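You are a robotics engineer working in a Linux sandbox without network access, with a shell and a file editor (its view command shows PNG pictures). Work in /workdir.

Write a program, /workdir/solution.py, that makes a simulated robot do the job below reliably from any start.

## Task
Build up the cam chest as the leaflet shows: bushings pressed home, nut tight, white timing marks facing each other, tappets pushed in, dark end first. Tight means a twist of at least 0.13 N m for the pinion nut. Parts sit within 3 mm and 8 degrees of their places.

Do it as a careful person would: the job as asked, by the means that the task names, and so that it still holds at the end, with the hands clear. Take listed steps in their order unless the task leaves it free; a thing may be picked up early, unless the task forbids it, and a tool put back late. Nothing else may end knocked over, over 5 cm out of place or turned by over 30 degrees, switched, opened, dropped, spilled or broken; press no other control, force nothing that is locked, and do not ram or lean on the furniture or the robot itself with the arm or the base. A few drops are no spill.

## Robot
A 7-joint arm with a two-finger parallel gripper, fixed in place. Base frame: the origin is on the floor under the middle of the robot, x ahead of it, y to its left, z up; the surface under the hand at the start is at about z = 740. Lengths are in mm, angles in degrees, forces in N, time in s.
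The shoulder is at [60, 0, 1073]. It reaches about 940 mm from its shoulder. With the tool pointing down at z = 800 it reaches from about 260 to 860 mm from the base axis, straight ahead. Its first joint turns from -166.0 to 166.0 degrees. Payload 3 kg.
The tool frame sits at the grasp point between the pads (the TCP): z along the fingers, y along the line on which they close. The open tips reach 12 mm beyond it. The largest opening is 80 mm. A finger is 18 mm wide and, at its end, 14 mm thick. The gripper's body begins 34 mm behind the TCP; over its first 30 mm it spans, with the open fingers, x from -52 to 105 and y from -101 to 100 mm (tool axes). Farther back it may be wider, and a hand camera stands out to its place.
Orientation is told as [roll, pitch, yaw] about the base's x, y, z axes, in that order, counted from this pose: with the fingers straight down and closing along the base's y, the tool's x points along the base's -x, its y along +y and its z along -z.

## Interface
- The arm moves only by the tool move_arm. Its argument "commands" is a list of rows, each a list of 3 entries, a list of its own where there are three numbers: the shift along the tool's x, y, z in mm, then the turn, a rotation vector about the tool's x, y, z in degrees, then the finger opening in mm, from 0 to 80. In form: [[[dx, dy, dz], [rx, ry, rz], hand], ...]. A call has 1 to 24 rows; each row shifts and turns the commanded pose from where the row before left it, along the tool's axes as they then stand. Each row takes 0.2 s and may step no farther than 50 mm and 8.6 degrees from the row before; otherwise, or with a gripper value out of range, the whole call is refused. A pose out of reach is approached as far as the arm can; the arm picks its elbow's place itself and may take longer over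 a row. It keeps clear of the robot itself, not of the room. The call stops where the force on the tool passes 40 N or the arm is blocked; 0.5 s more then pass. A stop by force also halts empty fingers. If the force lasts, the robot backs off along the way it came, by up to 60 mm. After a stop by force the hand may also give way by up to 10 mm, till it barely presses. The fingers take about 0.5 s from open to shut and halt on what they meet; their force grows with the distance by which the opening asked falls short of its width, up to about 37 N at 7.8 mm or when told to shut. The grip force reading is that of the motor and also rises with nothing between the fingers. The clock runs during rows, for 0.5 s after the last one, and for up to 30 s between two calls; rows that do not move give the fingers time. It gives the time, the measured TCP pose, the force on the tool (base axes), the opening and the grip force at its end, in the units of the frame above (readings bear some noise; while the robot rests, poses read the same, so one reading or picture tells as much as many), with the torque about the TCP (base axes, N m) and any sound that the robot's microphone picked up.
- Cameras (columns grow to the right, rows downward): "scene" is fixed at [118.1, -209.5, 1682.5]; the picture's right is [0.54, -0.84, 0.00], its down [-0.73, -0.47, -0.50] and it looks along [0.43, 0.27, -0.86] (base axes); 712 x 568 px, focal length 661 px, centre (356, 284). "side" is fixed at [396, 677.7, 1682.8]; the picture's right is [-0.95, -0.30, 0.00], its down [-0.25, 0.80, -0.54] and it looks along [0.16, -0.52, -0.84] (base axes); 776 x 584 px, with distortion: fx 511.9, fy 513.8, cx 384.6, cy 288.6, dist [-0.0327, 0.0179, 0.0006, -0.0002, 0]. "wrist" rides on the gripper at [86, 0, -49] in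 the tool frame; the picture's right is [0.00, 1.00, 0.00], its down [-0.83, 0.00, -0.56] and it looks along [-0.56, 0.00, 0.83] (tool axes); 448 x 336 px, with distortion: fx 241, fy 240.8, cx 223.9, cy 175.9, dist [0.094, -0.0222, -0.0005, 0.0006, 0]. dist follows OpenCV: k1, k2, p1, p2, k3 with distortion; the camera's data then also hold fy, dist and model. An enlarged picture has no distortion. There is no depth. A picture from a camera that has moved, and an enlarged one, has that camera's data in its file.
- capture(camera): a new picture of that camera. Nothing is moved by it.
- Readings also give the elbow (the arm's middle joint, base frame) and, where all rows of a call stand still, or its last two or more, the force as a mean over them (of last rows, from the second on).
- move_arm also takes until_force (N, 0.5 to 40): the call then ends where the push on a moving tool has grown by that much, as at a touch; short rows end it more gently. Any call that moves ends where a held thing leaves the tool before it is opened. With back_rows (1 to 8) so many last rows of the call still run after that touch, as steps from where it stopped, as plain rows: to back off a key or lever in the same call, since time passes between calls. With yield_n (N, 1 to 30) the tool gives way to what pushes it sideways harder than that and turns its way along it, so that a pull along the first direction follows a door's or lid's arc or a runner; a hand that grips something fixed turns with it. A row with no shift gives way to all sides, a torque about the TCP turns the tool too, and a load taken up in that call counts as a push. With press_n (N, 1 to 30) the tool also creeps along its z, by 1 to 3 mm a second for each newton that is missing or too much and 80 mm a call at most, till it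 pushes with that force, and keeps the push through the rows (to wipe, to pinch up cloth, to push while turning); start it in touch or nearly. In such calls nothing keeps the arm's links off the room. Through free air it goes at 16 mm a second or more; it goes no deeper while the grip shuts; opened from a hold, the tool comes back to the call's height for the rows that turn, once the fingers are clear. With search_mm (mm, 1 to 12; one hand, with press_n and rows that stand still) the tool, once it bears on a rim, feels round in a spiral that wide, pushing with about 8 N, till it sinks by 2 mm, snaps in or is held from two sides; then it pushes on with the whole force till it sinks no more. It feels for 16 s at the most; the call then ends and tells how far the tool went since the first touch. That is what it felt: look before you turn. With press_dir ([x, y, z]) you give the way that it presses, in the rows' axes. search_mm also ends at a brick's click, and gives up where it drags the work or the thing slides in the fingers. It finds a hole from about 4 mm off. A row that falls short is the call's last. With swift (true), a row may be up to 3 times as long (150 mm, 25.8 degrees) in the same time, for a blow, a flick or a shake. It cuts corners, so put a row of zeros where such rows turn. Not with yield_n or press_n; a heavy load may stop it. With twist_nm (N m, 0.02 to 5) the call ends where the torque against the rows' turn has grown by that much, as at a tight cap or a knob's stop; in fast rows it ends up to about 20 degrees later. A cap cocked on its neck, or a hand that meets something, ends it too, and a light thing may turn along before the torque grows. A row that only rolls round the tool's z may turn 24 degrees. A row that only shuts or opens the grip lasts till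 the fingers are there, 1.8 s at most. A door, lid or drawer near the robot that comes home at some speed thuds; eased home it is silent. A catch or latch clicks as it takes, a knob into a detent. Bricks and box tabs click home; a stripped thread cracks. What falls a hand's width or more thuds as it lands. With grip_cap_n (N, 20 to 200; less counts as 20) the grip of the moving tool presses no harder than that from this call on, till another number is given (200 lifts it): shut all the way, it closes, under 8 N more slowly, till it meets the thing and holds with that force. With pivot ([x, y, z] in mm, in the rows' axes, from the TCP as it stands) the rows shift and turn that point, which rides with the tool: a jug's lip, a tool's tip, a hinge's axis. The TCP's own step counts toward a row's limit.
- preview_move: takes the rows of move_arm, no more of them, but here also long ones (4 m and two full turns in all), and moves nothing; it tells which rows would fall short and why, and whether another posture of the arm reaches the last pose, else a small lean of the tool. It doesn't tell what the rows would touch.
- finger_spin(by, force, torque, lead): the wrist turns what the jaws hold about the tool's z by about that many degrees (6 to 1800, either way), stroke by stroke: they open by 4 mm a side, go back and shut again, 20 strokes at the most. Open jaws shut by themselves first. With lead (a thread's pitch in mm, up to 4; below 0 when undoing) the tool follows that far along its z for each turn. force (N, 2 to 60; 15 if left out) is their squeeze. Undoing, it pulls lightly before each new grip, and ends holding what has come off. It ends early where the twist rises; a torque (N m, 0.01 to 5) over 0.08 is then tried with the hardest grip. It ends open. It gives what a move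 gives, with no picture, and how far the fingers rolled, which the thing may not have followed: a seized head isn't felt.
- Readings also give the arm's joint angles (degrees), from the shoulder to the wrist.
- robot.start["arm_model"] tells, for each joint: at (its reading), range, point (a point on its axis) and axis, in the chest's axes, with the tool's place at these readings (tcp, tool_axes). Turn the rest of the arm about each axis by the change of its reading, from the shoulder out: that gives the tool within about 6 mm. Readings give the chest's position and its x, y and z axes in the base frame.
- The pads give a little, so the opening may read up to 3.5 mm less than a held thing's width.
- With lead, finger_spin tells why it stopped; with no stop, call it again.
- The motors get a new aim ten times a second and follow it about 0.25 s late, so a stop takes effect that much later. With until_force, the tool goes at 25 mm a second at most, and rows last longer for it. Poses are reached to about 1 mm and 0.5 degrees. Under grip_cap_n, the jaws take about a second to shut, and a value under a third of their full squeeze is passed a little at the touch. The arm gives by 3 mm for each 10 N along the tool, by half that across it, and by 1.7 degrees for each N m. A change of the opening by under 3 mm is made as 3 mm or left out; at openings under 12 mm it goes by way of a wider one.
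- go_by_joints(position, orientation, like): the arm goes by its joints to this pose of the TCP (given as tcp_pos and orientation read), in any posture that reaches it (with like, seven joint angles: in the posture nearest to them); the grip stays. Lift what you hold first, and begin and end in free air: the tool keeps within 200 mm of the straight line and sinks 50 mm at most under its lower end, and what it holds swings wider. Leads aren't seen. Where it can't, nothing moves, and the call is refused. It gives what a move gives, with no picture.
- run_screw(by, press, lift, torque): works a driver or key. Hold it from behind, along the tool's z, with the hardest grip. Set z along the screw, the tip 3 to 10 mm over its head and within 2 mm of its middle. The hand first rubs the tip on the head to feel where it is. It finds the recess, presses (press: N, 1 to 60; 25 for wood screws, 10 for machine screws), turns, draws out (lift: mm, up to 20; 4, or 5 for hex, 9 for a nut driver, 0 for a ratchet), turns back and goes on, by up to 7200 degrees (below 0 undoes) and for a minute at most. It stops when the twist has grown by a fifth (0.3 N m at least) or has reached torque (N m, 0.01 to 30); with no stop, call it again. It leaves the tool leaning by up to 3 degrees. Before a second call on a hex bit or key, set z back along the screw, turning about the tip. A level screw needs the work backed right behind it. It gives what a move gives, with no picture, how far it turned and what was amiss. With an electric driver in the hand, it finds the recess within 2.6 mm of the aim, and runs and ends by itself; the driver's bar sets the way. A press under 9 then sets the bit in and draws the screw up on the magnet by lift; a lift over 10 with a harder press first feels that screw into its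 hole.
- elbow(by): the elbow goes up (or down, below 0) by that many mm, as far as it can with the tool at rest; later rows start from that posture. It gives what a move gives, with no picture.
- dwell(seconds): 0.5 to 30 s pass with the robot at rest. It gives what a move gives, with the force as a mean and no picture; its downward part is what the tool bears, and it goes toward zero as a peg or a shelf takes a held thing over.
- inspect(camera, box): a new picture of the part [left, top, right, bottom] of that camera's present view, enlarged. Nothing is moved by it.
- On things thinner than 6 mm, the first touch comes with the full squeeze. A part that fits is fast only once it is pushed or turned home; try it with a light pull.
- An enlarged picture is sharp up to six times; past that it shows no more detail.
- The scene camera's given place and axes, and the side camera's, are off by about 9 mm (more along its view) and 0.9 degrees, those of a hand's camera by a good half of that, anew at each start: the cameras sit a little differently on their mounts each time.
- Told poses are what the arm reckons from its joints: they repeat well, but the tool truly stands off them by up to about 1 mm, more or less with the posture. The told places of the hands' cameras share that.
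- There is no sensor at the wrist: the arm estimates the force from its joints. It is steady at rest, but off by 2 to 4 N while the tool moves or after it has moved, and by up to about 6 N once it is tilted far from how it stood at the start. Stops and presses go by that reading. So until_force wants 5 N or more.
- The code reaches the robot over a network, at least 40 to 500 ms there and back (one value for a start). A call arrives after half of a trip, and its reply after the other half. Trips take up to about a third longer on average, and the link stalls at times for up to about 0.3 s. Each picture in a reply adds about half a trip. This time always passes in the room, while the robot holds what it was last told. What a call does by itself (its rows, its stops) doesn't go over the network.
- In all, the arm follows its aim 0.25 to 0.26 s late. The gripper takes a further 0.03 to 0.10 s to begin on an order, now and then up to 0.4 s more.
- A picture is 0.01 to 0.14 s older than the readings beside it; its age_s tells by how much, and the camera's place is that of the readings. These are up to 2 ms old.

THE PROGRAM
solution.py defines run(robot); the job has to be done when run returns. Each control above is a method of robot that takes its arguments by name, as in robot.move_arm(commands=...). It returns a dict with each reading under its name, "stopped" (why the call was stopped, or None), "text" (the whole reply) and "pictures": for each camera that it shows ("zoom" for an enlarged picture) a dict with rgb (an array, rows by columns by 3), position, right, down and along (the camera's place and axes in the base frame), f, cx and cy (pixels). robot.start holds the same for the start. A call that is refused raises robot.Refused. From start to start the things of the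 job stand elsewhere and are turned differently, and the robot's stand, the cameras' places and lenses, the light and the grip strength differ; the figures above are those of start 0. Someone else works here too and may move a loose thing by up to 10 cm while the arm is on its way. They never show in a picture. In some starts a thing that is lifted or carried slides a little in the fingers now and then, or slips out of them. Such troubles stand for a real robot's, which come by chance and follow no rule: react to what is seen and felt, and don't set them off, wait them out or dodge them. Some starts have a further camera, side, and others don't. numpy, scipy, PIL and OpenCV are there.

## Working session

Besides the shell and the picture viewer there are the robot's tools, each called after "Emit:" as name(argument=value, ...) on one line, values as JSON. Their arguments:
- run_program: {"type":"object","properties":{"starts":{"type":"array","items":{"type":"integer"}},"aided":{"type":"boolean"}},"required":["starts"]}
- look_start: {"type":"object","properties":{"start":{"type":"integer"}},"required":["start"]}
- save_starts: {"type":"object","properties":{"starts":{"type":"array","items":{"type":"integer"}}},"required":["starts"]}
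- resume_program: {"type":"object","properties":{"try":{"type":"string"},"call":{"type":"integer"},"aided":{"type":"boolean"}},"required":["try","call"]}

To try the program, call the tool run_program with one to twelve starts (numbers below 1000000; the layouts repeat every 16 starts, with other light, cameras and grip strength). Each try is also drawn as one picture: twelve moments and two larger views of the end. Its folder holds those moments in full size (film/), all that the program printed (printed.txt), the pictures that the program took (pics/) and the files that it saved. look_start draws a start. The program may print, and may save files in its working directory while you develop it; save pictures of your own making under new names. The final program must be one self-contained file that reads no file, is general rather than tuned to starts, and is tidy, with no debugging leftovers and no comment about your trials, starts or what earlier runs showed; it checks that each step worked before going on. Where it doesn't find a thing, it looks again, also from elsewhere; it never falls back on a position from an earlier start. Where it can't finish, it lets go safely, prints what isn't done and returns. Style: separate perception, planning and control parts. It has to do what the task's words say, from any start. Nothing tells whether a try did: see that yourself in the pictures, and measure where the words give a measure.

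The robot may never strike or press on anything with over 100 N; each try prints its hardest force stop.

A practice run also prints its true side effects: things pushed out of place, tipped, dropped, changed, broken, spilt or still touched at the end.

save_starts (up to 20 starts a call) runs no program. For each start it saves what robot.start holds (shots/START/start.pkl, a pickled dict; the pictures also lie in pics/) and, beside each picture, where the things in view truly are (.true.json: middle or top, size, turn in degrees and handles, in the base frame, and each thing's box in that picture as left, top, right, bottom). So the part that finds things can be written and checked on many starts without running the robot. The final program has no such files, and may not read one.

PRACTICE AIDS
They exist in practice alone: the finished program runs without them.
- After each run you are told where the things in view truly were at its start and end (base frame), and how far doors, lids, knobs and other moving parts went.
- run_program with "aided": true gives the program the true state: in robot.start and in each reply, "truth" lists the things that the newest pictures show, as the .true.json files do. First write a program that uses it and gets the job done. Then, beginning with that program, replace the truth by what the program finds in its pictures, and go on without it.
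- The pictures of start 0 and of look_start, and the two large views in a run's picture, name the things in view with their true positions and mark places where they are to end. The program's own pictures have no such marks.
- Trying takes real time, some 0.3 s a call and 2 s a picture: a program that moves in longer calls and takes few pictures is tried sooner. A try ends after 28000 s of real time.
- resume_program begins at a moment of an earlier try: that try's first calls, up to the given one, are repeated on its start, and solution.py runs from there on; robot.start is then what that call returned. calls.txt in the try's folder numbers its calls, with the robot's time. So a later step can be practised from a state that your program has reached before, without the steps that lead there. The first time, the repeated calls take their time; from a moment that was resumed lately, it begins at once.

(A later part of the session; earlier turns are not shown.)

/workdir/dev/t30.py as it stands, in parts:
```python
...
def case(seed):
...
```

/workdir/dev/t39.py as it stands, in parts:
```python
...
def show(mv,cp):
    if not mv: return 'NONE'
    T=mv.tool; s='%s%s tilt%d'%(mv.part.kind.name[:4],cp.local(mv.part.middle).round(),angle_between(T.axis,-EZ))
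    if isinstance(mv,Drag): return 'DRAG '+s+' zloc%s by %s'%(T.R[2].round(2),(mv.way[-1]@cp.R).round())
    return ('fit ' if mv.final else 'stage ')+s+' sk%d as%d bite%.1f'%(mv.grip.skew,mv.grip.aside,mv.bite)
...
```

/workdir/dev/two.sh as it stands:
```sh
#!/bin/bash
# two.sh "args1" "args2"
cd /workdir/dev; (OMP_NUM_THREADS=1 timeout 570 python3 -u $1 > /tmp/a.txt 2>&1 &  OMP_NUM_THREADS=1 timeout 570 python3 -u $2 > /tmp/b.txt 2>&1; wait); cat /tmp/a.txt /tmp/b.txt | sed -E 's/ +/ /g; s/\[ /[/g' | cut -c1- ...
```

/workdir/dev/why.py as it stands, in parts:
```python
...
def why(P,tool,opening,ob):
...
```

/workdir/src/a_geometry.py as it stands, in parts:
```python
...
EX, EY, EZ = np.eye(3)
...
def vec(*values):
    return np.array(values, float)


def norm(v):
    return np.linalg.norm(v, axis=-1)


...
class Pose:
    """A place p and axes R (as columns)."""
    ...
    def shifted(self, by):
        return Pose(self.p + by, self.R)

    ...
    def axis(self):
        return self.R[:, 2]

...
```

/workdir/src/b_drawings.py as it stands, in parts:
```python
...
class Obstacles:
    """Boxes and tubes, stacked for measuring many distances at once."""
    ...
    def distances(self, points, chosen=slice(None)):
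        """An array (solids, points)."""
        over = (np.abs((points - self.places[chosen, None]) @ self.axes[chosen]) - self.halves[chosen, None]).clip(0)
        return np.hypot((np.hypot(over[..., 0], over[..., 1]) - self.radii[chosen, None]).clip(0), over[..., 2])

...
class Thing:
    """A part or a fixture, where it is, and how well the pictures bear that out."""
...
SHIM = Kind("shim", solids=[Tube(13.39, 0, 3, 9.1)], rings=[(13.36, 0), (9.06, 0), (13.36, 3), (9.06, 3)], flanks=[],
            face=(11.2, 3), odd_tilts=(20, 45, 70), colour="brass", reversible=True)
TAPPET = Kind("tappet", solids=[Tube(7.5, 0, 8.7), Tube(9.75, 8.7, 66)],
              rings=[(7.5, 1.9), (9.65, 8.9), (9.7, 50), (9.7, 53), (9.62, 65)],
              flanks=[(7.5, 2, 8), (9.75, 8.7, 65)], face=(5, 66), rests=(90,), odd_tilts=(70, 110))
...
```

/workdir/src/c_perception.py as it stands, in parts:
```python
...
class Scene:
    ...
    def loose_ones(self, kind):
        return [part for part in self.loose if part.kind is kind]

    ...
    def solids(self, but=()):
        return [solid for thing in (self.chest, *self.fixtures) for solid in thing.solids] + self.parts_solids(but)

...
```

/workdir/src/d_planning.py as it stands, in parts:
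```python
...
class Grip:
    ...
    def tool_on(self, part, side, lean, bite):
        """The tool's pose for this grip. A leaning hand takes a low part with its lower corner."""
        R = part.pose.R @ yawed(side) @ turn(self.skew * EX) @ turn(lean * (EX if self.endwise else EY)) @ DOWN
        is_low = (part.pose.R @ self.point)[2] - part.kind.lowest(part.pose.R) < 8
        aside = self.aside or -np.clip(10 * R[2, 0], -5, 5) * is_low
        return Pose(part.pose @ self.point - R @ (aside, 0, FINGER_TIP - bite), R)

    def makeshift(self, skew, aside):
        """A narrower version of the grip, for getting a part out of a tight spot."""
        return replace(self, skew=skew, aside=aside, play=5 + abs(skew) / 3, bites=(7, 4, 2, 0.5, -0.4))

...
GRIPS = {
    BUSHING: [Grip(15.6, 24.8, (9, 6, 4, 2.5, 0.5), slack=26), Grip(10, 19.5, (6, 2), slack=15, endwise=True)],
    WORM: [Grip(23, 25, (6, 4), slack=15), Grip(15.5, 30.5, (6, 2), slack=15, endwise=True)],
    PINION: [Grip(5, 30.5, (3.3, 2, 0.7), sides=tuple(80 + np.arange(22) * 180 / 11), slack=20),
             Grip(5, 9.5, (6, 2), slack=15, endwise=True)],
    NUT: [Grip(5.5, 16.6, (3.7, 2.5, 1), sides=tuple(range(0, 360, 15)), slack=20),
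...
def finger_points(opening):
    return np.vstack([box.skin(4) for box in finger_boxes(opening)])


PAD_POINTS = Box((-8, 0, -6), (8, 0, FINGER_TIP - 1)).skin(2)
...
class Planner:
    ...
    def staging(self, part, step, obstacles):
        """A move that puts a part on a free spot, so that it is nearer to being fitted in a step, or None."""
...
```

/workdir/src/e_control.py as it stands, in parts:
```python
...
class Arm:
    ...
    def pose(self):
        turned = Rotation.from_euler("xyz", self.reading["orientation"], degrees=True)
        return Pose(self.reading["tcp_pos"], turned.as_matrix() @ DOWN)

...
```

View /tmp/v.png

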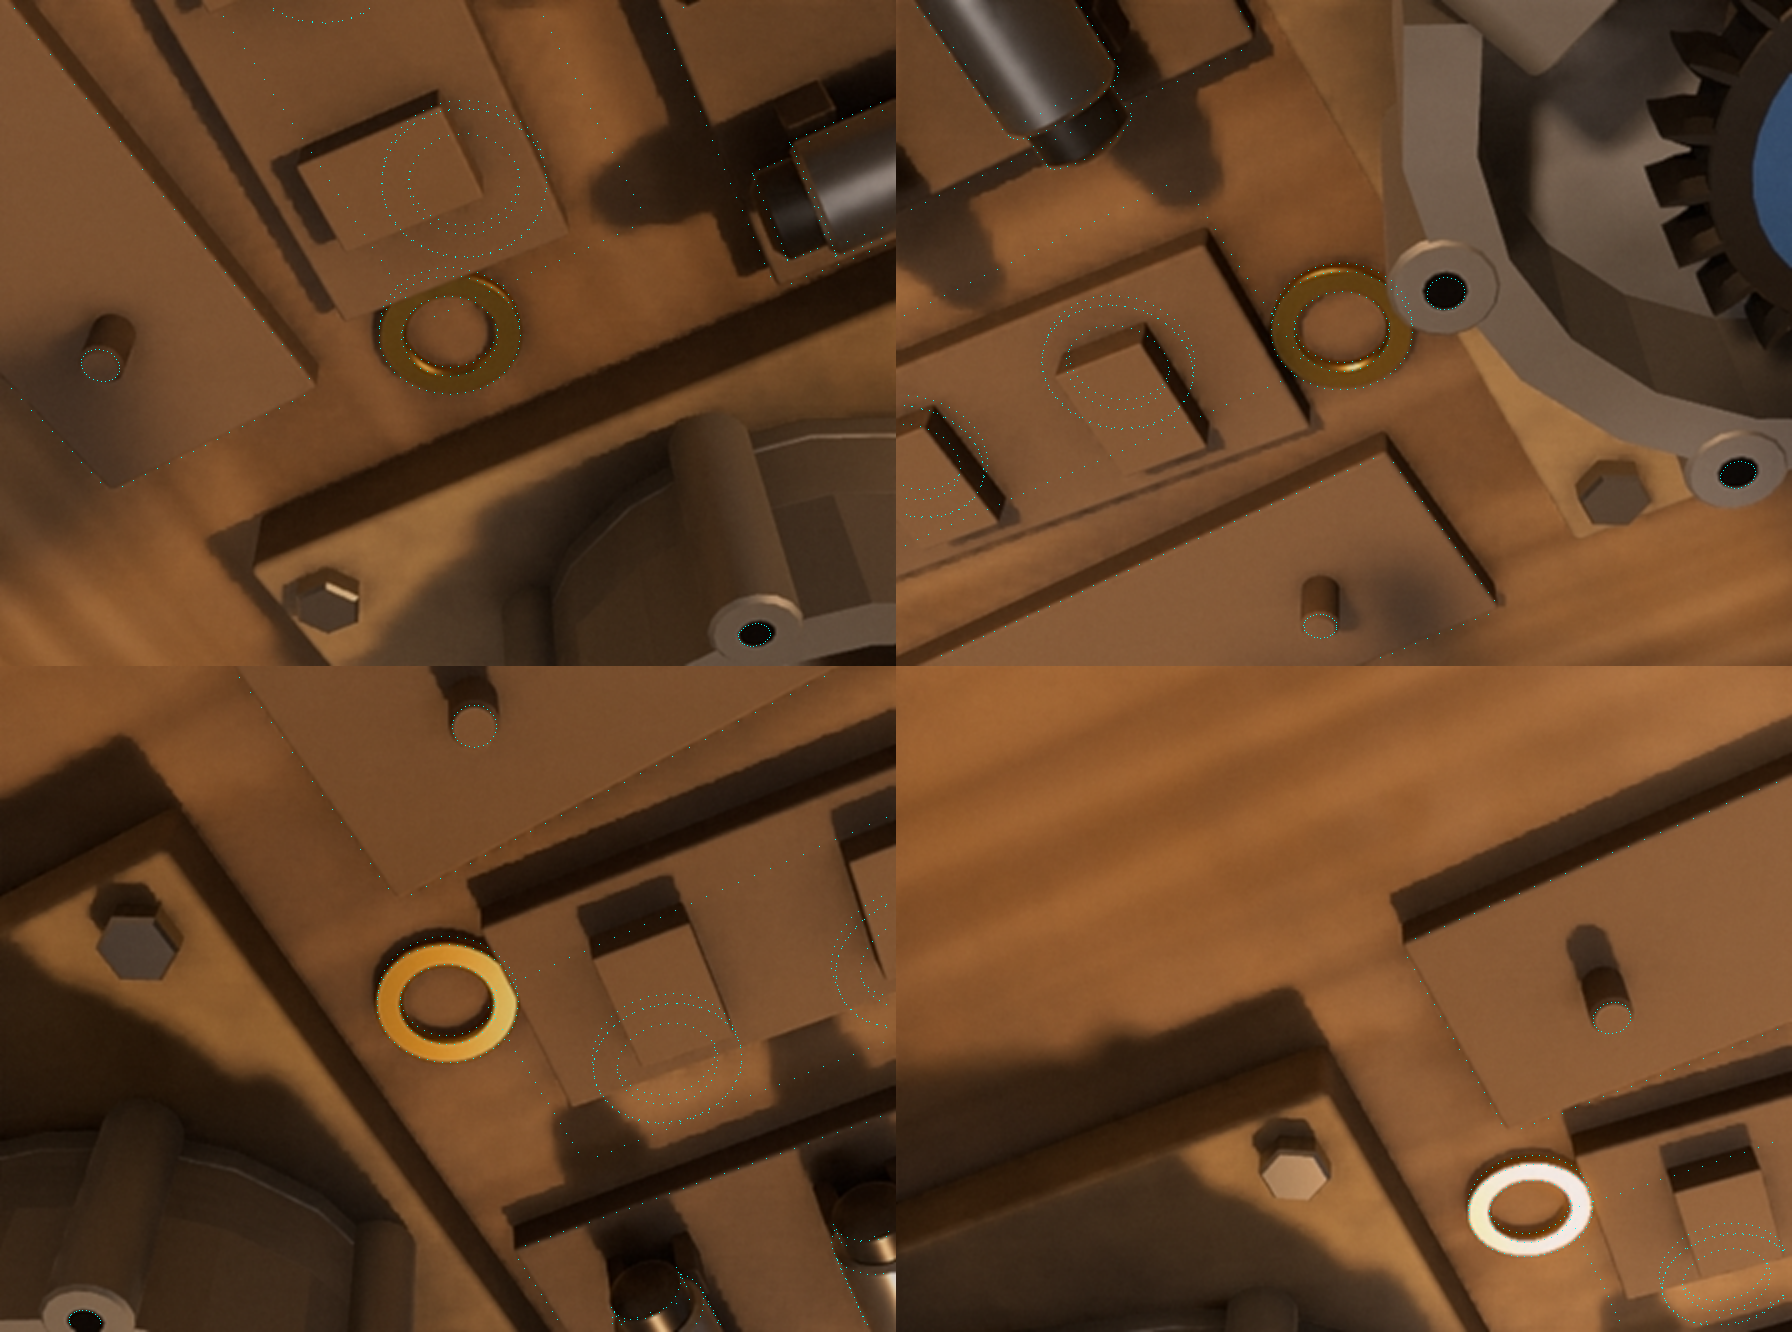

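```bash
cd /workdir; sed -n 1,330p src/c*.py
```

```text
# ======================================================================================
# Perception
# ======================================================================================

class Mount:
    """How the hand camera truly sits, counted from its told place, and how it renders grey."""

    def __init__(self):
        self.error = Pose()
        self.white = np.float32([1, 0.85, 0.71])


def grain_of(image, strictness=1.0):
    """Each pixel's edge as a complex number: twice the direction across it, and a length from 0 (none) to 1."""
    across, down = (cv2.Sobel(image, cv2.CV_32F, *order, scale=1 / 8) for order in ((1, 0), (0, 1)))

    def total(product):
        return cv2.transform(product, np.ones((1, 3), np.float32))

    xx, yy, xy = total(across * across), total(down * down), total(across * down)
    faint = strictness * (1.5 + 0.02 * np.sqrt(total(image * image)))
    grain = (xx - yy + 2j * xy) / (xx + yy + faint ** 2 + 0.3 * cv2.blur(xx + yy, (5, 5)))
    grain[[0, -1]] = grain[:, [0, -1]] = 0
    return grain.astype(np.complex64)


class View:
    """One undistorted picture of the hand camera."""

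    def __init__(self, picture, mount, opening):
        self.rgb = np.asarray(picture["rgb"], np.uint8)
        axes = np.array([picture["right"], picture["down"], picture["along"]], float).T
        self.told = Pose(picture["position"], Rotation.from_matrix(axes).as_matrix())
        self.mount = mount
        self.f = float(picture["f"])
        self.centre = vec(picture["cx"], picture["cy"]) - 0.5
        self.size = vec(self.rgb.shape[1], self.rgb.shape[0])
        self.tool = self.told @ TOLD_CAMERA.inverse()
        self.fingers = [box.moved(self.tool) for box in finger_boxes(opening)]

    @cached_property
    def smooth(self):
        return cv2.GaussianBlur(self.rgb.astype(np.float32), (0, 0), 0.8)

    @cached_property
    def grain(self):
        return grain_of(self.smooth) * self.clear_of(self.fingers)

    def clear_of(self, solids):
        """A mask of the pixels that show none of these solids."""
        coarse = np.stack(np.meshgrid(*(np.arange(1.5, n, 4) for n in self.size)), -1)
        points = (self.camera.p + 1000 * self.rays(coarse)).reshape(-1, 3)
        hidden = np.any([solid.hides(points, self.camera.p, 1) for solid in solids], 0).reshape(coarse.shape[:2])
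        return cv2.resize(hidden.astype(np.float32), self.rgb.shape[1::-1]) == 0

    @property
    def camera(self):
        return self.told @ self.mount.error

    def project(self, points):
        local = self.camera.local(points)
        return self.centre + self.f * local[..., :2] / np.maximum(local[..., 2:], 1.0)

    def shows(self, pixels, border=3):
        return ((pixels >= border) & (pixels <= self.size - 1 - border)).all(-1)

    def scale(self, point):
        """Pixels per mm at that point."""
        return self.f / max(self.camera.local(point)[2], 1.0)

    def rays(self, pixels):
        flat = (np.asarray(pixels, float) - self.centre) / self.f
        return np.concatenate([flat, np.ones_like(flat[..., :1])], -1) @ self.camera.R.T

    def onto_level(self, pixels, height):
        eye, rays = self.camera.p, self.rays(pixels)
        return eye + rays * (height - eye[2]) / np.minimum(rays[..., 2:], -1e-3)

    def sees(self, point, border=3, screens=()):
        return bool(self.shows(self.project(point), border)
                    and not any(solid.hides(point[None], self.camera.p)[0] for solid in [*self.fingers, *screens]))

    def agreement(self, pixels, normals, shifts):
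        """How well the picture's grain follows these edges, for each shift of them: about 0 by chance, 1 at best."""
        stride = vec(1, self.size[0])
        places = (np.rint(pixels) @ stride).astype(int) + (np.rint(shifts) @ stride).astype(int)[:, None]
        grain = self.grain.take(places, mode="clip")
        wanted = (normals[:, 0] - 1j * normals[:, 1]) ** 2
        wanted -= wanted.sum() / max(len(wanted), 1)
        return (grain @ wanted.astype(np.complex64)).real / max(np.abs(wanted).sum(), 30)

    def sample(self, pixels):
        """The colours at an array (rows, columns, 2) of pixels."""
        pixels = pixels.astype(np.float32)
        return cv2.remap(self.smooth, pixels, None, cv2.INTER_LINEAR, borderMode=cv2.BORDER_REPLICATE)

    def trace(self, shape, pose, screens=()):
        """The shape's visible edges: their points, their pixels and their normals in the picture."""
        eye = self.camera.p
        edges = unhidden(placed(shape.edges(pose.local(eye)), pose), eye, [*self.fingers, *screens], 0.7)
        pixels = self.project(edges[:, 0])
        along = unit(self.project(edges[:, 0] + 0.05 * edges[:, 1]) - pixels)
        keep = self.shows(pixels)
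        return edges[keep, 0], pixels[keep], along[keep, ::-1] * (-1, 1)

    def nearest_edges(self, pixels, normals, reach):
        """Along each normal, the offset of the likeliest edge within about `reach` pixels, and a weight for it."""
        step = 0.5 if reach < 3 else 1.0
        offsets = np.arange(-np.ceil(2.5 * reach + 2), np.ceil(2.5 * reach + 2) + 0.1, step)
        line = pixels[:, None] + offsets[:, None] * normals[:, None]
        aside = 1.5 * normals[:, None, ::-1] * (-1, 1)
        left, middle, right = self.sample(line - aside), self.sample(line), self.sample(line + aside)
        profile = (left + middle + right) / 3
        across = norm(profile[:, 2:] - profile[:, :-2]) / (2 * step)
        along = norm(right - left)[:, 1:-1] / 3
        faint = 2.0 + 0.025 * norm(profile[:, 1:-1])
        strength = across ** 2 / (across ** 2 + 3 * along ** 2 + faint ** 2)
        peak = (across[:, 1:-1] >= across[:, :-2]) & (across[:, 1:-1] > across[:, 2:])
        weights = peak * strength[:, 1:-1] * np.exp(-0.5 * (offsets[2:-2] / reach) ** 2)
        rows, best = np.arange(len(pixels)), weights.argmax(1)
        a, b, c = (across[rows, best + k] for k in range(3))
        between_samples = np.clip((a - c) / np.minimum(a - 2 * b + c, -1e-6), -1, 1)
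        return offsets[best + 2] + 0.5 * step * between_samples, weights[rows, best]

    def misfit(self, shape, pose, reach, screens=()):
        """Edge points, the directions in which the picture would shift them, by how many mm, and weights."""
        points, pixels, normals = self.trace(shape, pose, screens)
        if len(points) == 0:
            return np.zeros((0, 3)), np.zeros((0, 3)), np.zeros(0), np.zeros(0)
        camera = self.camera
        scales = self.f / camera.local(points)[:, 2]
        offsets, weights = self.nearest_edges(pixels, normals, max(0.9, reach * scales.mean()))
        depthward = -((pixels - self.centre) * normals).sum(1) / self.f
        return points, np.c_[normals, depthward] @ camera.R.T, offsets / scales, weights


def motion_rows(points, directions, about):
    """How far a shift (mm) and a turn (degrees) about a point carry each point along its direction."""
    return np.c_[directions, np.radians(np.cross(points - about, directions))]


def fit_pose(shape, pose, views, reaches, freedom, screens=(), about=None):
    """Moves a shape onto the edges in the views. Freedom: how far it may shift and turn in the axes of `about`.

    Gives the pose and its support: the share of the edges that the pictures bear out, in the weakest direction.
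    """
    middle, size = pose @ shape.middle, norm(shape.lines[:, 0] - shape.middle).max()
    about = about or Pose(middle)
    before = [[solid for solid in screens if solid.hides(middle[None], view.camera.p, size)[0]] for view in views]
    stiffness = np.diag(1 / np.maximum(np.array(freedom, float), 1e-4) ** 2)
    moved = np.zeros(6)
    for reach in reaches:
        misfits = [view.misfit(shape, pose, reach, solids) for view, solids in zip(views, before)]
        if sum(len(misfit[0]) for misfit in misfits) < 10:
            return pose, 0.0
        points, directions, gaps, weights = map(np.concatenate, zip(*misfits))
        rows = motion_rows(about.local(points), directions @ about.R, moved[:3])
        weighted = rows.T * weights / (3 * reach) ** 2
        step = np.linalg.solve(weighted @ rows + stiffness, weighted @ gaps - stiffness @ moved)
        pose = pose.turned(turn(about.R @ step[3:]), about @ moved[:3]).shifted(about.R @ step[:3])
        moved += step
    shares = np.linalg.solve(directions.T @ directions + np.eye(3),
                             directions.T * weights @ directions + weights.mean() * np.eye(3))
    return pose, float(np.linalg.eigvals(shares).real.min()) * min(1, len(points) / 40)


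def calibrate_roughly(chest, pose, sightings, mount):
    """Makes the chest's poses as spotted in single views agree, by moving the camera's mount."""
    marks = np.array([*chest.patches.values(), *(vec(x, y, chest.WALL_TOP) for x, y in chest.BOSSES)])
    seen = [(view, view.project(spotted @ marks)) for view, spotted in sightings]

    def unpack(x):
        mount.error = Pose(x[4:7], turn(x[7:]))
        return Pose(pose.p + x[:3], yawed(x[3]) @ pose.R)

    def misses(x):
        points = unpack(x) @ marks
        return np.concatenate([(view.project(points) - pixels).ravel() for view, pixels in seen]
                              + [x / vec(20, 20, 10, 5, 8, 8, 8, 0.7, 0.7, 0.7)])

    return unpack(least_squares(misses, np.zeros(10), loss="soft_l1").x)


def calibrate(chest, pose, views, mount):
    """Fits the chest's pose and the camera's mount together to views from several sides."""
    stiffness = np.diag(1 / vec(20, 20, 5, 1e-3, 1e-3, 5, 8, 8, 8, 1, 1, 1) ** 2)
    support = 0.0
    for reach in (2, 1.5, 1, 1, 0.7, 0.5, 0.4, 0.4):
        rows, gaps, weights = [], [], []
        for view in views:
            points, directions, gap, weight = view.misfit(chest, pose, reach)
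            camera = view.camera
            rows.append(np.c_[motion_rows(points, directions, pose.p),
                              -motion_rows(camera.local(points), directions @ camera.R, 0)])
            gaps.append(gap)
            weights.append(weight)
        rows, gaps, weights = np.vstack(rows), np.concatenate(gaps), np.concatenate(weights)
        weighted = rows.T * weights / (3 * reach) ** 2
        step = np.linalg.solve(weighted @ rows + stiffness, weighted @ gaps)
        pose = pose.turned(turn(step[3:6]), pose.p).shifted(step[:3])
        mount.error = mount.error @ Pose(step[6:9], turn(step[9:]))
        support = float(weights.mean())
    return pose, support


PAINTS = ("red", "yellow", "green", "blue")
COLOURS = {
    "red": ((-16, 16), (0.4, 1)), "yellow": ((38, 64), (0.45, 1)),
    "green": ((80, 165), (0.22, 1)), "blue": ((195, 255), (0.3, 1)),
    "bronze": ((15, 41), (0.42, 1)), "brass": ((39, 70), (0.3, 1)), "steel": ((0, 360), (0, 0.42)),
}


def colour_mask(rgb, name):
    """Where an image has that colour's range of hue and saturation."""
    hue, saturation, value = cv2.split(cv2.cvtColor(np.asarray(rgb, np.float32) / 255, cv2.COLOR_RGB2HSV))
    (low, high), (palest, deepest) = COLOURS[name]
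    return ((hue - low) % 360 <= high - low) & (saturation >= palest) & (saturation <= deepest) & (value > 0.06)


def colour_spots(view, name, height, smallest, largest):
    """Where spots of that colour and area (in square mm) would lie at that height."""
    mask = colour_mask(view.smooth / view.mount.white, name)
    _, _, stats, middles = cv2.connectedComponentsWithStats(mask.astype(np.uint8))
    spots = view.onto_level(middles[1:], height)
    return [spot for spot, area in zip(spots, stats[1:, cv2.CC_STAT_AREA])
            if smallest < area / view.scale(spot) ** 2 < largest]


def spot_chest(chest, view, bench):
    """The chest's rough pose from the pattern of its four coloured patches, or None."""
    spots = {name: colour_spots(view, name, bench + chest.BLOCK_TOP, 40, 450) for name in PAINTS}
    eye, best, best_count = view.camera.p, None, 2.2
    for one, other in itertools.combinations(PAINTS, 2):
        span = chest.patches[other] - chest.patches[one]
        for a, b in itertools.product(spots[one], spots[other]):
            scale = norm(b - a) / norm(span)
            if abs(scale - 1) < 0.2:
                R = yawed(heading(b - a) - heading(span))
                pose = Pose(eye + (a - eye) / scale - R @ chest.patches[one], R)
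                misses = [norm(eye + (spots[name] - eye) / scale - pose @ patch).min()
                          for name, patch in chest.patches.items() if spots[name]]
                if (count := np.exp(-np.square(misses) / 100).sum()) > best_count:
                    best, best_count = pose, count
    if best is None:
        return None
    pose, support = fit_pose(chest, best, [view], (5, 4, 3, 2, 1.5, 1, 1), (20, 20, 20, 0, 0, 5))
    return pose if support > 0.28 else None


def guess_chest(overview, bench):
    """A first guess at the chest: on the bench where the fixed camera looks."""
    eye, gaze = np.array(overview["position"]), np.array(overview["along"])
    place = eye + gaze * (bench - eye[2]) / gaze[2]
    return Thing(Chest(), Pose(place, yawed(heading(place))))


def grain_map(views, frame, low, high, height, cell):
    """The views' mean grain on a level plane: columns run along the frame's x, rows along its y."""
    size = tuple(np.ceil((np.array(high) - low) / cell).astype(int).tolist())
    total, count = np.zeros(size[::-1], np.complex64), np.full(size[::-1], 0.5, np.float32)
    for view in views:
        camera = view.camera
        plane = np.c_[cell * camera.R.T @ frame.R[:, :2], camera.local(frame @ vec(*low, height))]
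        to_picture = np.r_[view.f * plane[:2] + np.outer(view.centre, plane[2]), plane[2:]]
        flags = cv2.INTER_LINEAR | cv2.WARP_INVERSE_MAP
        clear = view.clear_of(view.fingers).astype(np.uint8)
        seen = cv2.erode(cv2.warpPerspective(clear, to_picture, size, flags=flags), None)
        left, top, width, depth = cv2.boundingRect(seen)
        if min(width, depth) > 5:
            part = np.s_[top:top + depth, left:left + width]
            total[part] += seen[part] * grain_of(cv2.warpPerspective(view.smooth, to_picture, size, flags=flags)[part])
            count += seen
    return total / count


def find_fixture(fixture, views, frame, low, high, yaws, taken=()):
    """A fixture where it is likeliest between two corners of a frame on the bench, away from those taken."""
    cell, reach = 2.0, int(norm(fixture.outlines[0][:, 0, :2]).max() / 2) + 2
    grains = [grain_map(views, frame, low, high, outline[0, 0, 2], cell) for outline in fixture.outlines]
    grain = cv2.copyMakeBorder(np.dstack(grains).view(np.float32), *[reach] * 4, cv2.BORDER_CONSTANT)
    best = best_yaw = 0
    for yaw in yaws:
        stencil = np.zeros((2 * reach + 1, 2 * reach + 1, len(grains)), np.complex64)
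        for layer, outline in enumerate(fixture.outlines):
            points, tangents = placed(outline, Pose(R=yawed(yaw))).transpose(1, 2, 0)
            columns, rows = np.rint(points[:2] / cell).astype(int) + reach
            np.add.at(stencil, (rows, columns, layer), (tangents[1] - 1j * tangents[0]) ** 2 / len(outline))
        score = cv2.matchTemplate(grain, stencil.view(np.float32), cv2.TM_CCORR)
        best, best_yaw = np.maximum(score, best), np.where(score > best, yaw, best_yaw)
    poses = [frame @ Pose((*(low + cell * pixel), 0), yawed(best_yaw[pixel[1], pixel[0]] + flip))
             for pixel in peaks(best, 12, 0.05) for flip in (0, 180)]
    poses = [pose for pose in poses if all(other.solids[0].distance(pose.p) > 15 for other in taken)]

    def best_fit(starts):
        fits = []
        for pose in starts:
            near = [view for view in views if view.shows(view.project(pose @ fixture.lines[::10, 0])).mean() > 0.2]
            fits.append(Thing(fixture, *fit_pose(fixture, pose, near, (3, 2, 1, 1), (8, 8, 0, 0, 0, 3))))
        return max(fits, key=lambda fit: fit.support)

    rough = best_fit([pose @ Pose(y * EY) for pose in poses[:6] or [frame] for y in (0, -9, 9, -18, 18)]).pose
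    return best_fit([rough @ Pose((x, y, 0)) for x, y in itertools.product((0, -8, 8), repeat=2)])


def peaks(score, spacing, least):
    """The pixels with the highest scores, best first, no two nearer than the spacing."""
    score, found = score.astype(np.float32), []
    while (best := cv2.minMaxLoc(score))[1] > least:
        found.append(best[3])
        cv2.circle(score, best[3], int(spacing), least - 1, -1)
    return np.array(found, int).reshape(-1, 2)


def busy_spots(view, height, known):
    """Pixels round which edges of all directions gather, as at a small part, away from the known solids."""
    scale = view.scale(view.onto_level(view.size / 2, height))
    clear = view.clear_of([*known, *view.fingers])
    grain = grain_of(view.smooth, 2.0)
    grain *= np.abs(grain) * clear
    layers = np.dstack([grain.real, grain.imag, np.abs(grain)])
    real, imaginary, size = cv2.split(cv2.GaussianBlur(layers, (0, 0), 7 * scale))
    busy = size - np.hypot(real, imaginary)
    return peaks(busy * (busy > 0.85 * ndimage.maximum_filter(busy, int(9 * scale))), 16 * scale, 0.045)


def spots_round(view, place, radius):
    """Evenly spread pixels within about that many mm of a place."""
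```

```bash
cd /workdir; sed -n 331,660p src/c*.py
```

```text
    steps = np.arange(-radius, radius + 1, 20)
    pixels = view.project(place) + view.scale(place) * np.array(list(itertools.product(steps, steps)))
    return pixels[view.shows(pixels)]


def spin_by_marks(kind, pose, views, screens=()):
    """Turns a gear about its axis till its white marks lie where the views show them. Also gives how plain they are."""
    angles = np.arange(360.0)
    spots = (np.array(kind.mark_radii)[:, None, None] * level(angles) + (kind.face[1] + 0.3) * EZ).reshape(-1, 3)
    total, count = np.zeros(360), np.full(360, 0.5)
    for view in views:
        eye, pixels = view.camera.p, view.project(pose @ spots).reshape(-1, 360, 2)
        solids = [*Thing(kind, pose).solids, *view.fingers, *screens]
        hidden = np.any([solid.hides(pose @ spots, eye) for solid in solids], 0)
        seen = (view.shows(pixels) & ~hidden.reshape(-1, 360)).all(0)
        pale = np.log((view.sample(pixels) / view.mount.white).min(-1) + 8)
        contrast = pale - np.maximum(np.roll(pale, 14, 1), np.roll(pale, -14, 1))
        total += seen * np.sort(contrast, 0)[:3].mean(0).clip(0)
        count += seen
    white = ndimage.gaussian_filter1d(total / count, 3, mode="wrap")
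    evidence = white - 0.25 * white.max() * (1 - 0.5 / count)
    score = sum(np.interp(angles + mark, angles, evidence, period=360) for mark in kind.marks)
    spin = angles[score.argmax()]
    return pose @ Pose(R=yawed(spin)), score.max() - score[np.abs(wrap(angles - spin)) > 20].max()


def marked_side(kind, pose, views, screens):
    """A gear whose two sides differ only by a mark, turned over if the side that should bear it is seen bare."""
    def evidence(way):
        facing = np.mean([np.clip(2 * unit(view.camera.p - way.p) @ way.axis, 0, 1) for view in views] or 0)
        return spin_by_marks(kind, way, views, screens)[1] - 0.15 * facing

    return max(pose, pose @ Pose(kind.length * EZ, turn(180 * level(kind.marks[0]))), key=evidence)


def placed_along(kind, pose, views):
    """A part that is easily misplaced along its axis or end for end, where the views agree best with it."""
    options = []
    for way in (pose, pose @ Pose(kind.length * EZ, turn(180 * EX))):
        traces = [(view, *view.trace(kind, way)) for view in views]
        for shift in np.outer(0.7 * np.arange(-kind.length, kind.length), way.axis):
            score = sum(view.agreement(view.project(points + shift), normals, np.zeros((1, 2)))[0]
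                        for view, points, _, normals in traces)
            options.append((score, way.shifted(shift)))
    return max(options, key=lambda option: option[0])[1]


def fit_part(kind, pose, views, screens=(), freedom=(4, 4, 4, 15, 15, 15), about=None, spin_known=False):
    """A part at its exact pose, from a rough one."""
    pose, _ = fit_pose(kind, pose, views, (2.5, 2, 1.5, 1.5, 1, 1), freedom, screens, about)
    starts = [pose]
    if kind.marks and pose.axis[2] > -0.1:
        starts = [pose] * spin_known + [spin_by_marks(kind, pose, views, screens)[0]]
    fits = [fit_pose(kind, start, views, (1.5, 1, 0.7, 0.5, 0.4, 0.4), freedom, screens, about) for start in starts]
    return Thing(kind, *max(fits, key=lambda fit: fit[1]))


def sight_in_hand(kind, hold, contact, view, screens):
    """A held part's pose in the tool's frame, as a view shows it. It may have slid or turned between the pads.

    One view tells little of distances along its line of sight, so any but an upright slide counts only if it is plain.
    """
    held = view.tool @ hold
    pads = Pose(held @ contact, view.tool.R @ turn(heading(view.tool.R[2, ::-2]) * EY))
    if len(view.trace(kind, held, screens)[0]) < 40:
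        return hold

    def best_fit(starts, slide):
        starts = [held.turned(turn(pitch * pads.R[:, 1]), pads.p).shifted(pads.R @ (aside, 0, up))
                  for aside, up, pitch in starts]
        freedom = (slide, 0.15, 3, 0.5, 6, 2)
        fits = [fit_pose(kind, start, [view], (2.5, 2, 1.5, 1, 1, 0.7, 0.5, 0.4), freedom, screens, pads)
                for start in starts]
        return max(((support - 0.004 * norm(pose.p - held.p) - 0.003 * angle_between(pose.axis, held.axis), pose)
                    for pose, support in fits), key=lambda found: found[0])

    merit, pose = best_fit(itertools.product([0], (0, 3, -3, -6, -9), [0]), 0.3)
    freer = best_fit(itertools.product([0], (0, -4, 4), (0, -10, 10)), 4)
    if max(merit, freer[0]) < Finder.SURE:
        freer = best_fit(itertools.product((-7, 0, 7), (-9, -3, 3, 9), range(-45, 46, 15)), 4)
    if freer[0] > merit + 0.07:
        merit, pose = freer
    return view.tool.inverse() @ pose if merit > Finder.PRESENT else hold


def rest_axes(kind, tilt):
    """The ways that a part may be turned when it rests with this tilt."""
    if tilt % 180 == 0:
        return [turn(tilt * EY) @ yawed(spin) for spin in kind.spins]
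    yaws = range(0, 180 if kind.reversible and tilt == 90 else 360, 12 if 30 < tilt < 150 else 24)
    return [yawed(yaw) @ turn(tilt * EY) @ yawed(30) for yaw in yaws]


def hunch_at(kind, tilt, view, pixel, ground, reach=12):
    """The resting pose near that pixel that agrees best with one view, and its score."""
    axes, anchor = rest_axes(kind, tilt), kind.face[1] * EZ if kind.colour in PAINTS else kind.middle
    rise = ((axes[0] @ anchor)[2] - kind.lowest(axes[0])) * EZ
    spot = ground.hit(view.camera.p - rise, view.rays(pixel)) + rise
    scale = view.scale(spot)
    steps = np.arange(-int(reach * scale), int(reach * scale) + 1, 2 if scale * kind.radius > 22 else 1)
    shifts = np.stack(np.meshgrid(steps, steps), -1).reshape(-1, 2)
    best = (-1.0, None)
    for R in axes:
        _, pixels, normals = view.trace(kind, Pose(spot - R @ anchor, R))
        every = 1 + len(pixels) // 90
        scores = view.agreement(pixels[::every], normals[::every], shifts)
        if scores.max() > best[0]:
            best = (scores.max(), Pose(view.onto_level(pixel + shifts[scores.argmax()], spot[2]) - R @ anchor, R))
    return best


def sweep(kind, pose, view, views, screens, bench):
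    """Slides a pose found in one view along its line of sight till the other views agree best with it."""
    middle = pose @ kind.middle
    sight = view.camera.p - middle
    lifts = np.arange(max(-24, round(bench - pose.p[2] - kind.lowest(pose.R)) - 6), 46)[:, None] * sight / sight[2]
    scores, count = np.zeros(len(lifts)), 0.5
    for other in views:
        if norm(other.told.p - view.told.p) > 20 and other.sees(middle, 8, screens):
            _, pixels, normals = other.trace(kind, pose)
            scores += other.agreement(pixels, normals, other.project(middle + lifts) - other.project(middle))
            count += 1
    best = (scores - 0.002 * np.abs(lifts[:, 2])).argmax()
    return scores[best] / count, pose.shifted(lifts[best])


def has_its_colour(kind, pose, views):
    """Whether the part's face has its colour in half of the views. Tipped metal mirrors the bench, so it passes."""
    if kind.colour not in PAINTS and pose.axis[2] < 0.7:
        return True
    votes = []
    for view in views:
        spots = unhidden(ring((kind.face[1] + 0.1) * EZ, kind.face[0]), pose.local(view.camera.p), kind.solids)
        pixels = view.project(unhidden(placed(spots, pose), view.camera.p, view.fingers)[:, 0])
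        if view.shows(pixels).sum() > 5:
            colour = np.median(view.sample(pixels[view.shows(pixels)][None]), 1, keepdims=True)
            votes += [colour_mask(colour / view.mount.white, kind.colour).item()] * bool(colour.max() < 250)
    return 2 * sum(votes) >= len(votes)


def credit(kind, pose, views, screens):
    """How far a fit's support can be trusted: fully only if several views show much of the part, in its colour."""
    shares = [len(view.trace(kind, pose, screens)[0]) / len(kind.edges(pose.local(view.camera.p))) for view in views]
    return min(1.0, np.minimum(shares, 0.55).sum() / 0.8) * (1.0 if has_its_colour(kind, pose, views) else 0.5)


def make_out(kind, pose, views, screens):
    """A part that is thought to be at about that pose, with as much support as can be trusted."""
    part = fit_part(kind, pose, views, screens)
    if kind is PINION:
        part = fit_part(kind, marked_side(kind, part.pose, views, screens), views, screens)
    elif kind in (BUSHING, TAPPET):
        rival = fit_part(kind, placed_along(kind, part.pose, views), views, screens)
        part = max(part, rival, key=lambda fit: fit.support)
    return replace(part, support=part.support * credit(kind, part.pose, views, screens))


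def balance_white(chest, pose, views, mount):
    """Takes the bare metal between the chest's coloured patches as grey."""
    spots = pose @ np.array([seat @ vec(-48.3, y, chest.BLOCK_TOP) for seat in chest.SEATS.values() for y in (-14, 14)])
    colours = np.vstack([view.sample(view.project(spots)[None])[0][[view.sees(spot) for spot in spots]]
                         for view in views])
    mount.white = np.median(colours / colours.max(1, keepdims=True).clip(1), 0)


class Ground:
    """What a lost part may have come down on: the bench, the chest and the parts that are in it."""

    def __init__(self, scene):
        self.levels = scene.bench + np.arange(104, -1, -2)
        self.obstacles = Obstacles([solid for thing in (scene.chest, *scene.fitted) for solid in thing.solids])

    def hit(self, start, way=-EZ):
        points = start + np.outer((self.levels - start[2]) / min(way[2], -1e-3), way)
        return points[np.r_[(self.obstacles.distances(points[:-1]) == 0).any(0), True].argmax()]


class Scene:
    """What is known to be on the bench."""

    LOW, HIGH = (-280, -520), (330, 530)

    def __init__(self, chest):
        self.chest, self.fixtures, self.loose, self.fitted = chest, [], [], []

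    @property
    def bench(self):
        return self.chest.pose.p[2]

    def missing(self, kind):
        return NEEDED[kind] - sum(part.kind is kind for part in self.loose + self.fitted)

    def loose_ones(self, kind):
        return [part for part in self.loose if part.kind is kind]

    def is_in_chest(self, part):
        return self.chest.kind.SPACE.distance(self.chest.pose.local(part.middle)) < 0

    def forget(self, part):
        self.loose.remove(min(self.loose, key=lambda known: norm(known.middle - part.middle)))

    def parts_solids(self, but=()):
        return [solid for part in self.loose + self.fitted if part not in but for solid in part.solids]

    def solids(self, but=()):
        return [solid for thing in (self.chest, *self.fixtures) for solid in thing.solids] + self.parts_solids(but)

    def at_rest(self, part):
        """A fitted pose made square to the bench if it nearly is, and kept out of it."""
        pose, tilt = part.pose, angle_between(part.pose.axis, EZ)
        if abs(wrap(tilt, 90)) < 5:
            square = yawed(heading(pose.axis)) @ turn((tilt - wrap(tilt, 90)) * EY) @ EZ
            pose = pose.turned(swing(pose.axis, square), pose @ (part.kind.face[1] * EZ))
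        return Thing(part.kind, pose.raised(max(0, self.bench - pose.p[2] - part.kind.lowest(pose.R))), part.support)

    def screens(self):
        """The large solids that may hide a part."""
        return [solid.moved(self.chest.pose) for solid in self.chest.kind.screens] + self.cards()

    def cards(self):
        return [thing.solids[0] for thing in self.fixtures if thing.kind is LEAFLET]

    def refit(self, part, views):
        """A part at the pose that fresh views give it."""
        screens = self.screens() + self.parts_solids(but=[part])
        return self.at_rest(fit_part(part.kind, part.pose, views, screens, (3, 3, 0.5, 2, 2, 6), spin_known=True))

    def showing(self, part, views):
        """The views that have a part's place in plain sight."""
        screens = self.screens() + self.parts_solids(but=[part])
        return [view for view in views if view.sees(part.middle, 30, screens)]

    def still_there(self, part, views):
        seen = self.refit(part, views)
        return seen.support > Finder.PRESENT and norm(seen.middle - part.middle) < 4

    def recount(self, views):
        """Forgets the loose parts whose places are seen empty in several views."""
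        self.loose = [part for part in self.loose
                      if len(near := self.showing(part, views)) < 2 or self.still_there(part, near)]

    def lined_up(self, part, way, views):
        """A part as the views show it in that place or up to some way out of it, or None."""
        kind, home, screens = part.kind, part.pose, self.screens() + self.parts_solids()
        freedom = (0.2, 0.2, 3, 0.5, 0.5, 6)
        seen = max((fit_part(kind, home @ Pose(out * EZ, yawed(spin)), views, screens, freedom, home, spin_known=True)
                    for out in np.arange(0, way, 4) for spin in kind.spins), key=lambda fit: fit.support)
        return seen if seen.support > Finder.PRESENT else None

    def find_fixtures(self, views):
        """Finds the leaflet and the trays, and the parts that lie in the trays' slots."""
        frame = self.chest.pose
        self.fixtures = [find_fixture(LEAFLET, views, frame, (120, -350), (350, 350), np.arange(-30, 30, 0.7))]
        for fixture in TRAYS:
            found = find_fixture(fixture, views, frame, self.LOW, self.HIGH, range(0, 180, 3), self.fixtures)
            self.fixtures.append(found)
            for pose in [found.pose @ slot for slot in fixture.slots]:
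                near = [view for view in views if view.sees(pose.p)]
                part = fit_part(fixture.load, pose, near, freedom=(3, 3, 2, 3, 3, 3))
                if part.support > Finder.PRESENT:
                    self.loose.append(self.at_rest(part))


class Finder:
    """Looks in a set of views for the parts that a scene is missing: at the busy spots, and all round a place."""

    SURE, PRESENT, DOUBTFUL = 0.41, 0.33, 0.2

    def __init__(self, scene, views, place=None, radius=0):
        self.scene, self.views, self.screens, self.ground = scene, views, scene.screens(), Ground(scene)
        self.hints = [(view, pixel) for view in views if place is not None
                      for pixel in spots_round(view, place, radius)]
        self.spots = {view: busy_spots(view, scene.bench + 10, self.screens) for view in views}
        self.pass_over(scene.parts_solids())

    def pass_over(self, solids):
        """Drops the busy spots that these solids account for."""
        for view, solid in itertools.product(self.views, solids):
            pixels = self.spots[view]
            self.spots[view] = pixels[~solid.hides(view.onto_level(pixels, self.scene.bench), view.camera.p, 7)]

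    def leads(self, kind, tilt):
        if kind.colour in PAINTS and tilt < 80:
            return [(view, view.project(spot)) for view in self.views
                    for spot in colour_spots(view, kind.colour, self.scene.bench + 45, 150, 3500)
                    if view.sees(spot, 0, self.scene.cards())]
        return [(view, pixel) for view, pixels in self.spots.items() for pixel in pixels] + self.hints

    def candidates(self, kind, tilt):
        """Parts of that kind that seem to rest with about that tilt, best supported first."""
        hunches = [(*hunch_at(kind, tilt, view, pixel, self.ground), view) for view, pixel in self.leads(kind, tilt)]
        swept = [(score, *sweep(kind, pose, view, self.views, self.screens, self.scene.bench))
                 for score, pose, view in sorted(hunches, key=lambda hunch: -hunch[0])[:60]]
        parts, screens = [], self.screens + self.scene.parts_solids()
        for _, _, pose in sorted(swept, key=lambda hunch: -hunch[0] - 1.5 * hunch[1]):
            middle = pose @ kind.middle
            earlier = [part.support for part in parts if norm(part.middle - middle) < 10]
            is_open = len(earlier) < 3 and max(earlier, default=0) < 0.48
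            if len(parts) < 12 and is_open and not self.is_known(Thing(kind, pose)):
                near = [view for view in self.views if view.sees(middle, 5, self.screens)]
                parts.append(make_out(kind, pose, near, screens))
        return sorted(parts, key=lambda part: -part.support)

    def is_known(self, part):
        return any(known.kind is part.kind and norm(known.middle - part.middle) < 6
                   for known in self.scene.loose + self.scene.fitted)

    def is_new(self, part):
        """Whether a part takes up room that nothing else does."""
        scene = self.scene
        solids = [*scene.chest.solids, *scene.parts_solids(), *(fixture.solids[0] for fixture in scene.fixtures)]
        room = min(2, part.kind.length - 4)
        return not self.is_known(part) and all(solid.distance(part.middle) > room for solid in solids)

    def take_stock(self):
        """Adds the missing parts that the views show beyond doubt to the scene, and gives the doubtful ones."""
        doubtful = []
        for rank, kind in itertools.product(range(5), NEEDED):
            if rank < len(kind.tilts) and self.scene.missing(kind):
                for part in self.candidates(kind, kind.tilts[rank]):
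                    if part.support > self.SURE and self.scene.missing(kind) and self.is_new(part):
                        self.scene.loose.append(self.scene.at_rest(part))
                        self.pass_over(part.solids)
                    elif part.support > self.DOUBTFUL:
                        doubtful.append(part)
        return sorted(filter(self.is_new, doubtful), key=lambda part: -part.support)
```

```bash
cd /workdir/dev; cat t30.py; cat > a.py <<'E'
from why import *
from t39 import show
sc,st,p,P,ob=case(15); g=GRIPS[p.kind][0]; cp=sc.chest.pose
T=sorted(sc.loose_ones(TAPPET),key=lambda t:norm(t.middle-p.middle))
def test(q,tag):
    for lee in (6,3):
        P.leeway=lee
        for k in range(4):
            mv=P.staging(q,st,Obstacles(sc.solids(but=[p,*T[:k]])))
            if mv: print(tag,'lee',lee,'k',k,show(mv,cp),flush=True); break
        else: print(tag,lee,'none',flush=True)
if sys.argv[1]=='0':
  for x,y in ((40,-164.5),(50,-165),(30,-163)): test(Thing(SHIM,Pose(cp@vec(x,y,0),p.pose.R)),(x,y))
else:
  sc.fixtures[2].pose=sc.fixtures[2].pose.shifted(vec(14,-5.5,0)); test(p,'real')
E
OMP_NUM_THREADS=1 timeout 500 ./two.sh "a.py 0" "a.py 1"
```

```text
# stress: random drops. args: seed count [kind]
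from lib import *
K=Kinematics(pickle.load(open('/workdir/shots/1/start.pkl','rb')))
REST={'bushing':(0,75,75,75,180),'worm':(0,90,90),'pinion':(0,0,0,180),'nut':(0,0,90),'gear':(60,60,60,60,0,135),'shim':(0,),'tappet':(90,)}
def case(seed):
    rng=np.random.default_rng(seed); L=rng.integers(16); sc=load_scene(L); cp=sc.chest.pose; S=leaflet_steps(cp); i=rng.integers(len(S))
    for st in S[:i+1]:
        ps=sorted(sc.loose_ones(st.kind),key=lambda p:norm(p.middle-K.shoulder))
        if not ps: return None
        sc.forget(ps[0]); sc.fitted.append(Thing(st.kind,st.home))
    sc.fitted.pop(); k=st.kind; ob=Obstacles(sc.solids()); share=rng.choice([0,0,0,0,rng.random(),rng.random(),1]); tilt=rng.choice(REST[k.name.split()[-1]])
    for _ in range(300):
        xy=ps[0].middle*(1-share)+st.home.p*share+rng.normal(0,35,3); R=yawed(rng.uniform(0,360))@turn(tilt*EY)@yawed(30 if k is NUT else rng.uniform(0,360))
        col=np.array([[*xy[:2],sc.bench+z] for z in np.arange(0,105,.2)]); ins=np.flatnonzero(ob.distances(col).min(0)==0); z=col[ins[-1],2]+.2 if len(ins) else sc.bench
        p=Thing(k,Pose(vec(*(xy-R@k.middle)[:2],z-k.lowest(R)),R))
        if z<sc.bench+85 and (z<sc.bench+30 or z>sc.bench+60 or i<9) and ob.distances(np.vstack([s.skin(3) for s in p.solids])+.3*EZ).min()>0: sc.loose.append(p); return L,sc,st,p
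if __name__=='__main__':
  res={}
  for seed in (range(int(sys.argv[1]),int(sys.argv[2])) if sys.argv[1]!='-' else map(int,sys.argv[2:])):
    c=case(seed)
    if not c or (os.environ.get('KIND') and os.environ['KIND'] not in c[2].kind.name): continue
    L,sc,st,p=c; P=Planner(K,sc); cp=sc.chest.pose; t=time.time(); log=[]; p0=p; lo=sc.loose_ones; sc.loose_ones=lambda k:[p]
    if st.kind in (SHIM,TAPPET,BUSHING): sc.loose=[q for q in sc.loose if q is p or q.kind is not st.kind]
    for i in range(5):
        mv=P.plan(st)
        if not mv: log.append('FAIL'); break
        log.append('fit' if mv.final else '%s%s%s'%(type(mv).__name__[0],'' if mv.part.kind is st.kind else 'other',getattr(mv,'tilt','')))
        if mv.final: break
        sc.forget(mv.part); q=Thing(mv.part.kind,settled(mv.part.kind,mv.target,mv.tilt) if isinstance(mv,Move) else mv.part.pose.shifted(mv.way[-1])); sc.loose.append(q); p=q if q.kind is st.kind else p
    ok=log[-1]=='fit'; res.setdefault(st.kind.name.split()[-1],[]).append(ok)
    if not ok or time.time()-t>25 or sys.argv[1]=='-': print(seed,'L%d'%L,st.kind.name[-7:],cp.local(p0.middle).round().astype(int),'t%d h%d'%(round(angle_between(p0.pose.axis,EZ)),heading(p0.pose.axis@cp.R)),'r%d'%norm((p0.middle-K.shoulder)[:2]),*log,'%.0fs'%(time.time()-t),flush=True)
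  print({k:'%d/%d'%(sum(v),len(v)) for k,v in res.items()})
(40, -164.5) 6 none
(40, -164.5) 3 none
(50, -165) 6 none
(50, -165) 3 none
(30, -163) 6 none
(30, -163) 3 none
real 6 none
real 3 none
```

```bash
cd /workdir/dev; cat > a.py <<'E'
from why import *
sc,st,p,P,ob=case(15); g=GRIPS[p.kind][0].makeshift(0,0); cp=sc.chest.pose
T=sc.loose_ones(TAPPET); S=sc.solids(but=[p,*T]); ob=Obstacles(S)
q=Thing(SHIM,Pose(cp@vec(40,-164.5,0),cp.R))
for side in (90,270):
  for lean in (-50,-40,-30,-20,-10,10,20,30,40,50):
    out=[]
    if g.tool_on(q,side,lean,0).axis@cp.R[:,1]<0: continue
    for b in (2,.5,-.4,-1,-2):
        t=g.tool_on(q,side,lean,b); f=t@finger_points(g.opening); own=Obstacles(q.solids)
        out.append('%s z%.1f pad%.1f'%(why(P,t,g.opening,ob),f[:,2].min()-sc.bench,max(own.distances(t @ (PAD_POINTS + s * g.width * EY)).min() for s in (.5,-.5))))
    print(side,lean,' | '.join(out))
E
OMP_NUM_THREADS=1 timeout 500 python a.py
```

```text
90 -50 bench z-2.8 pad0.0 | bench z-1.9 pad0.0 | bench z-1.3 pad0.0 | bench z-0.9 pad0.0 | bench z-0.3 pad0.0
90 -40 bench z-2.6 pad0.0 | bench z-1.5 pad0.0 | bench z-0.8 pad0.0 | bench z-0.3 pad0.0 | bench z0.5 pad0.0
90 -30 bench z-2.2 pad0.0 | bench z-0.9 pad0.0 | bench z-0.2 pad0.0 | bench z0.4 pad0.0 | bench z1.2 pad0.0
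90 -20 bench z-2.3 pad0.0 | bench z-0.9 pad0.0 | bench z-0.0 pad0.0 | bench z0.5 pad0.0 | ok z1.5 pad0.3
90 -10 bench z-1.7 pad0.0 | bench z-0.3 pad0.0 | bench z0.6 pad0.0 | body0 z1.2 pad0.1 | body0 z2.2 pad0.7
270 10 bench z-1.7 pad0.0 | bench z-0.3 pad0.0 | bench z0.6 pad0.0 | body0 z1.2 pad0.1 | body0 z2.2 pad0.7
270 20 bench z-2.3 pad0.0 | bench z-0.9 pad0.0 | bench z-0.0 pad0.0 | bench z0.5 pad0.0 | body0 z1.5 pad0.3
270 30 bench z-2.2 pad0.0 | bench z-0.9 pad0.0 | bench z-0.2 pad0.0 | bench z0.4 pad0.0 | ok z1.2 pad0.0
270 40 bench z-2.6 pad0.0 | bench z-1.5 pad0.0 | bench z-0.8 pad0.0 | bench z-0.3 pad0.0 | bench z0.5 pad0.0
270 50 bench z-2.8 pad0.0 | bench z-1.9 pad0.0 | bench z-1.3 pad0.0 | bench z-0.9 pad0.0 | bench z-0.3 pad0.0
```

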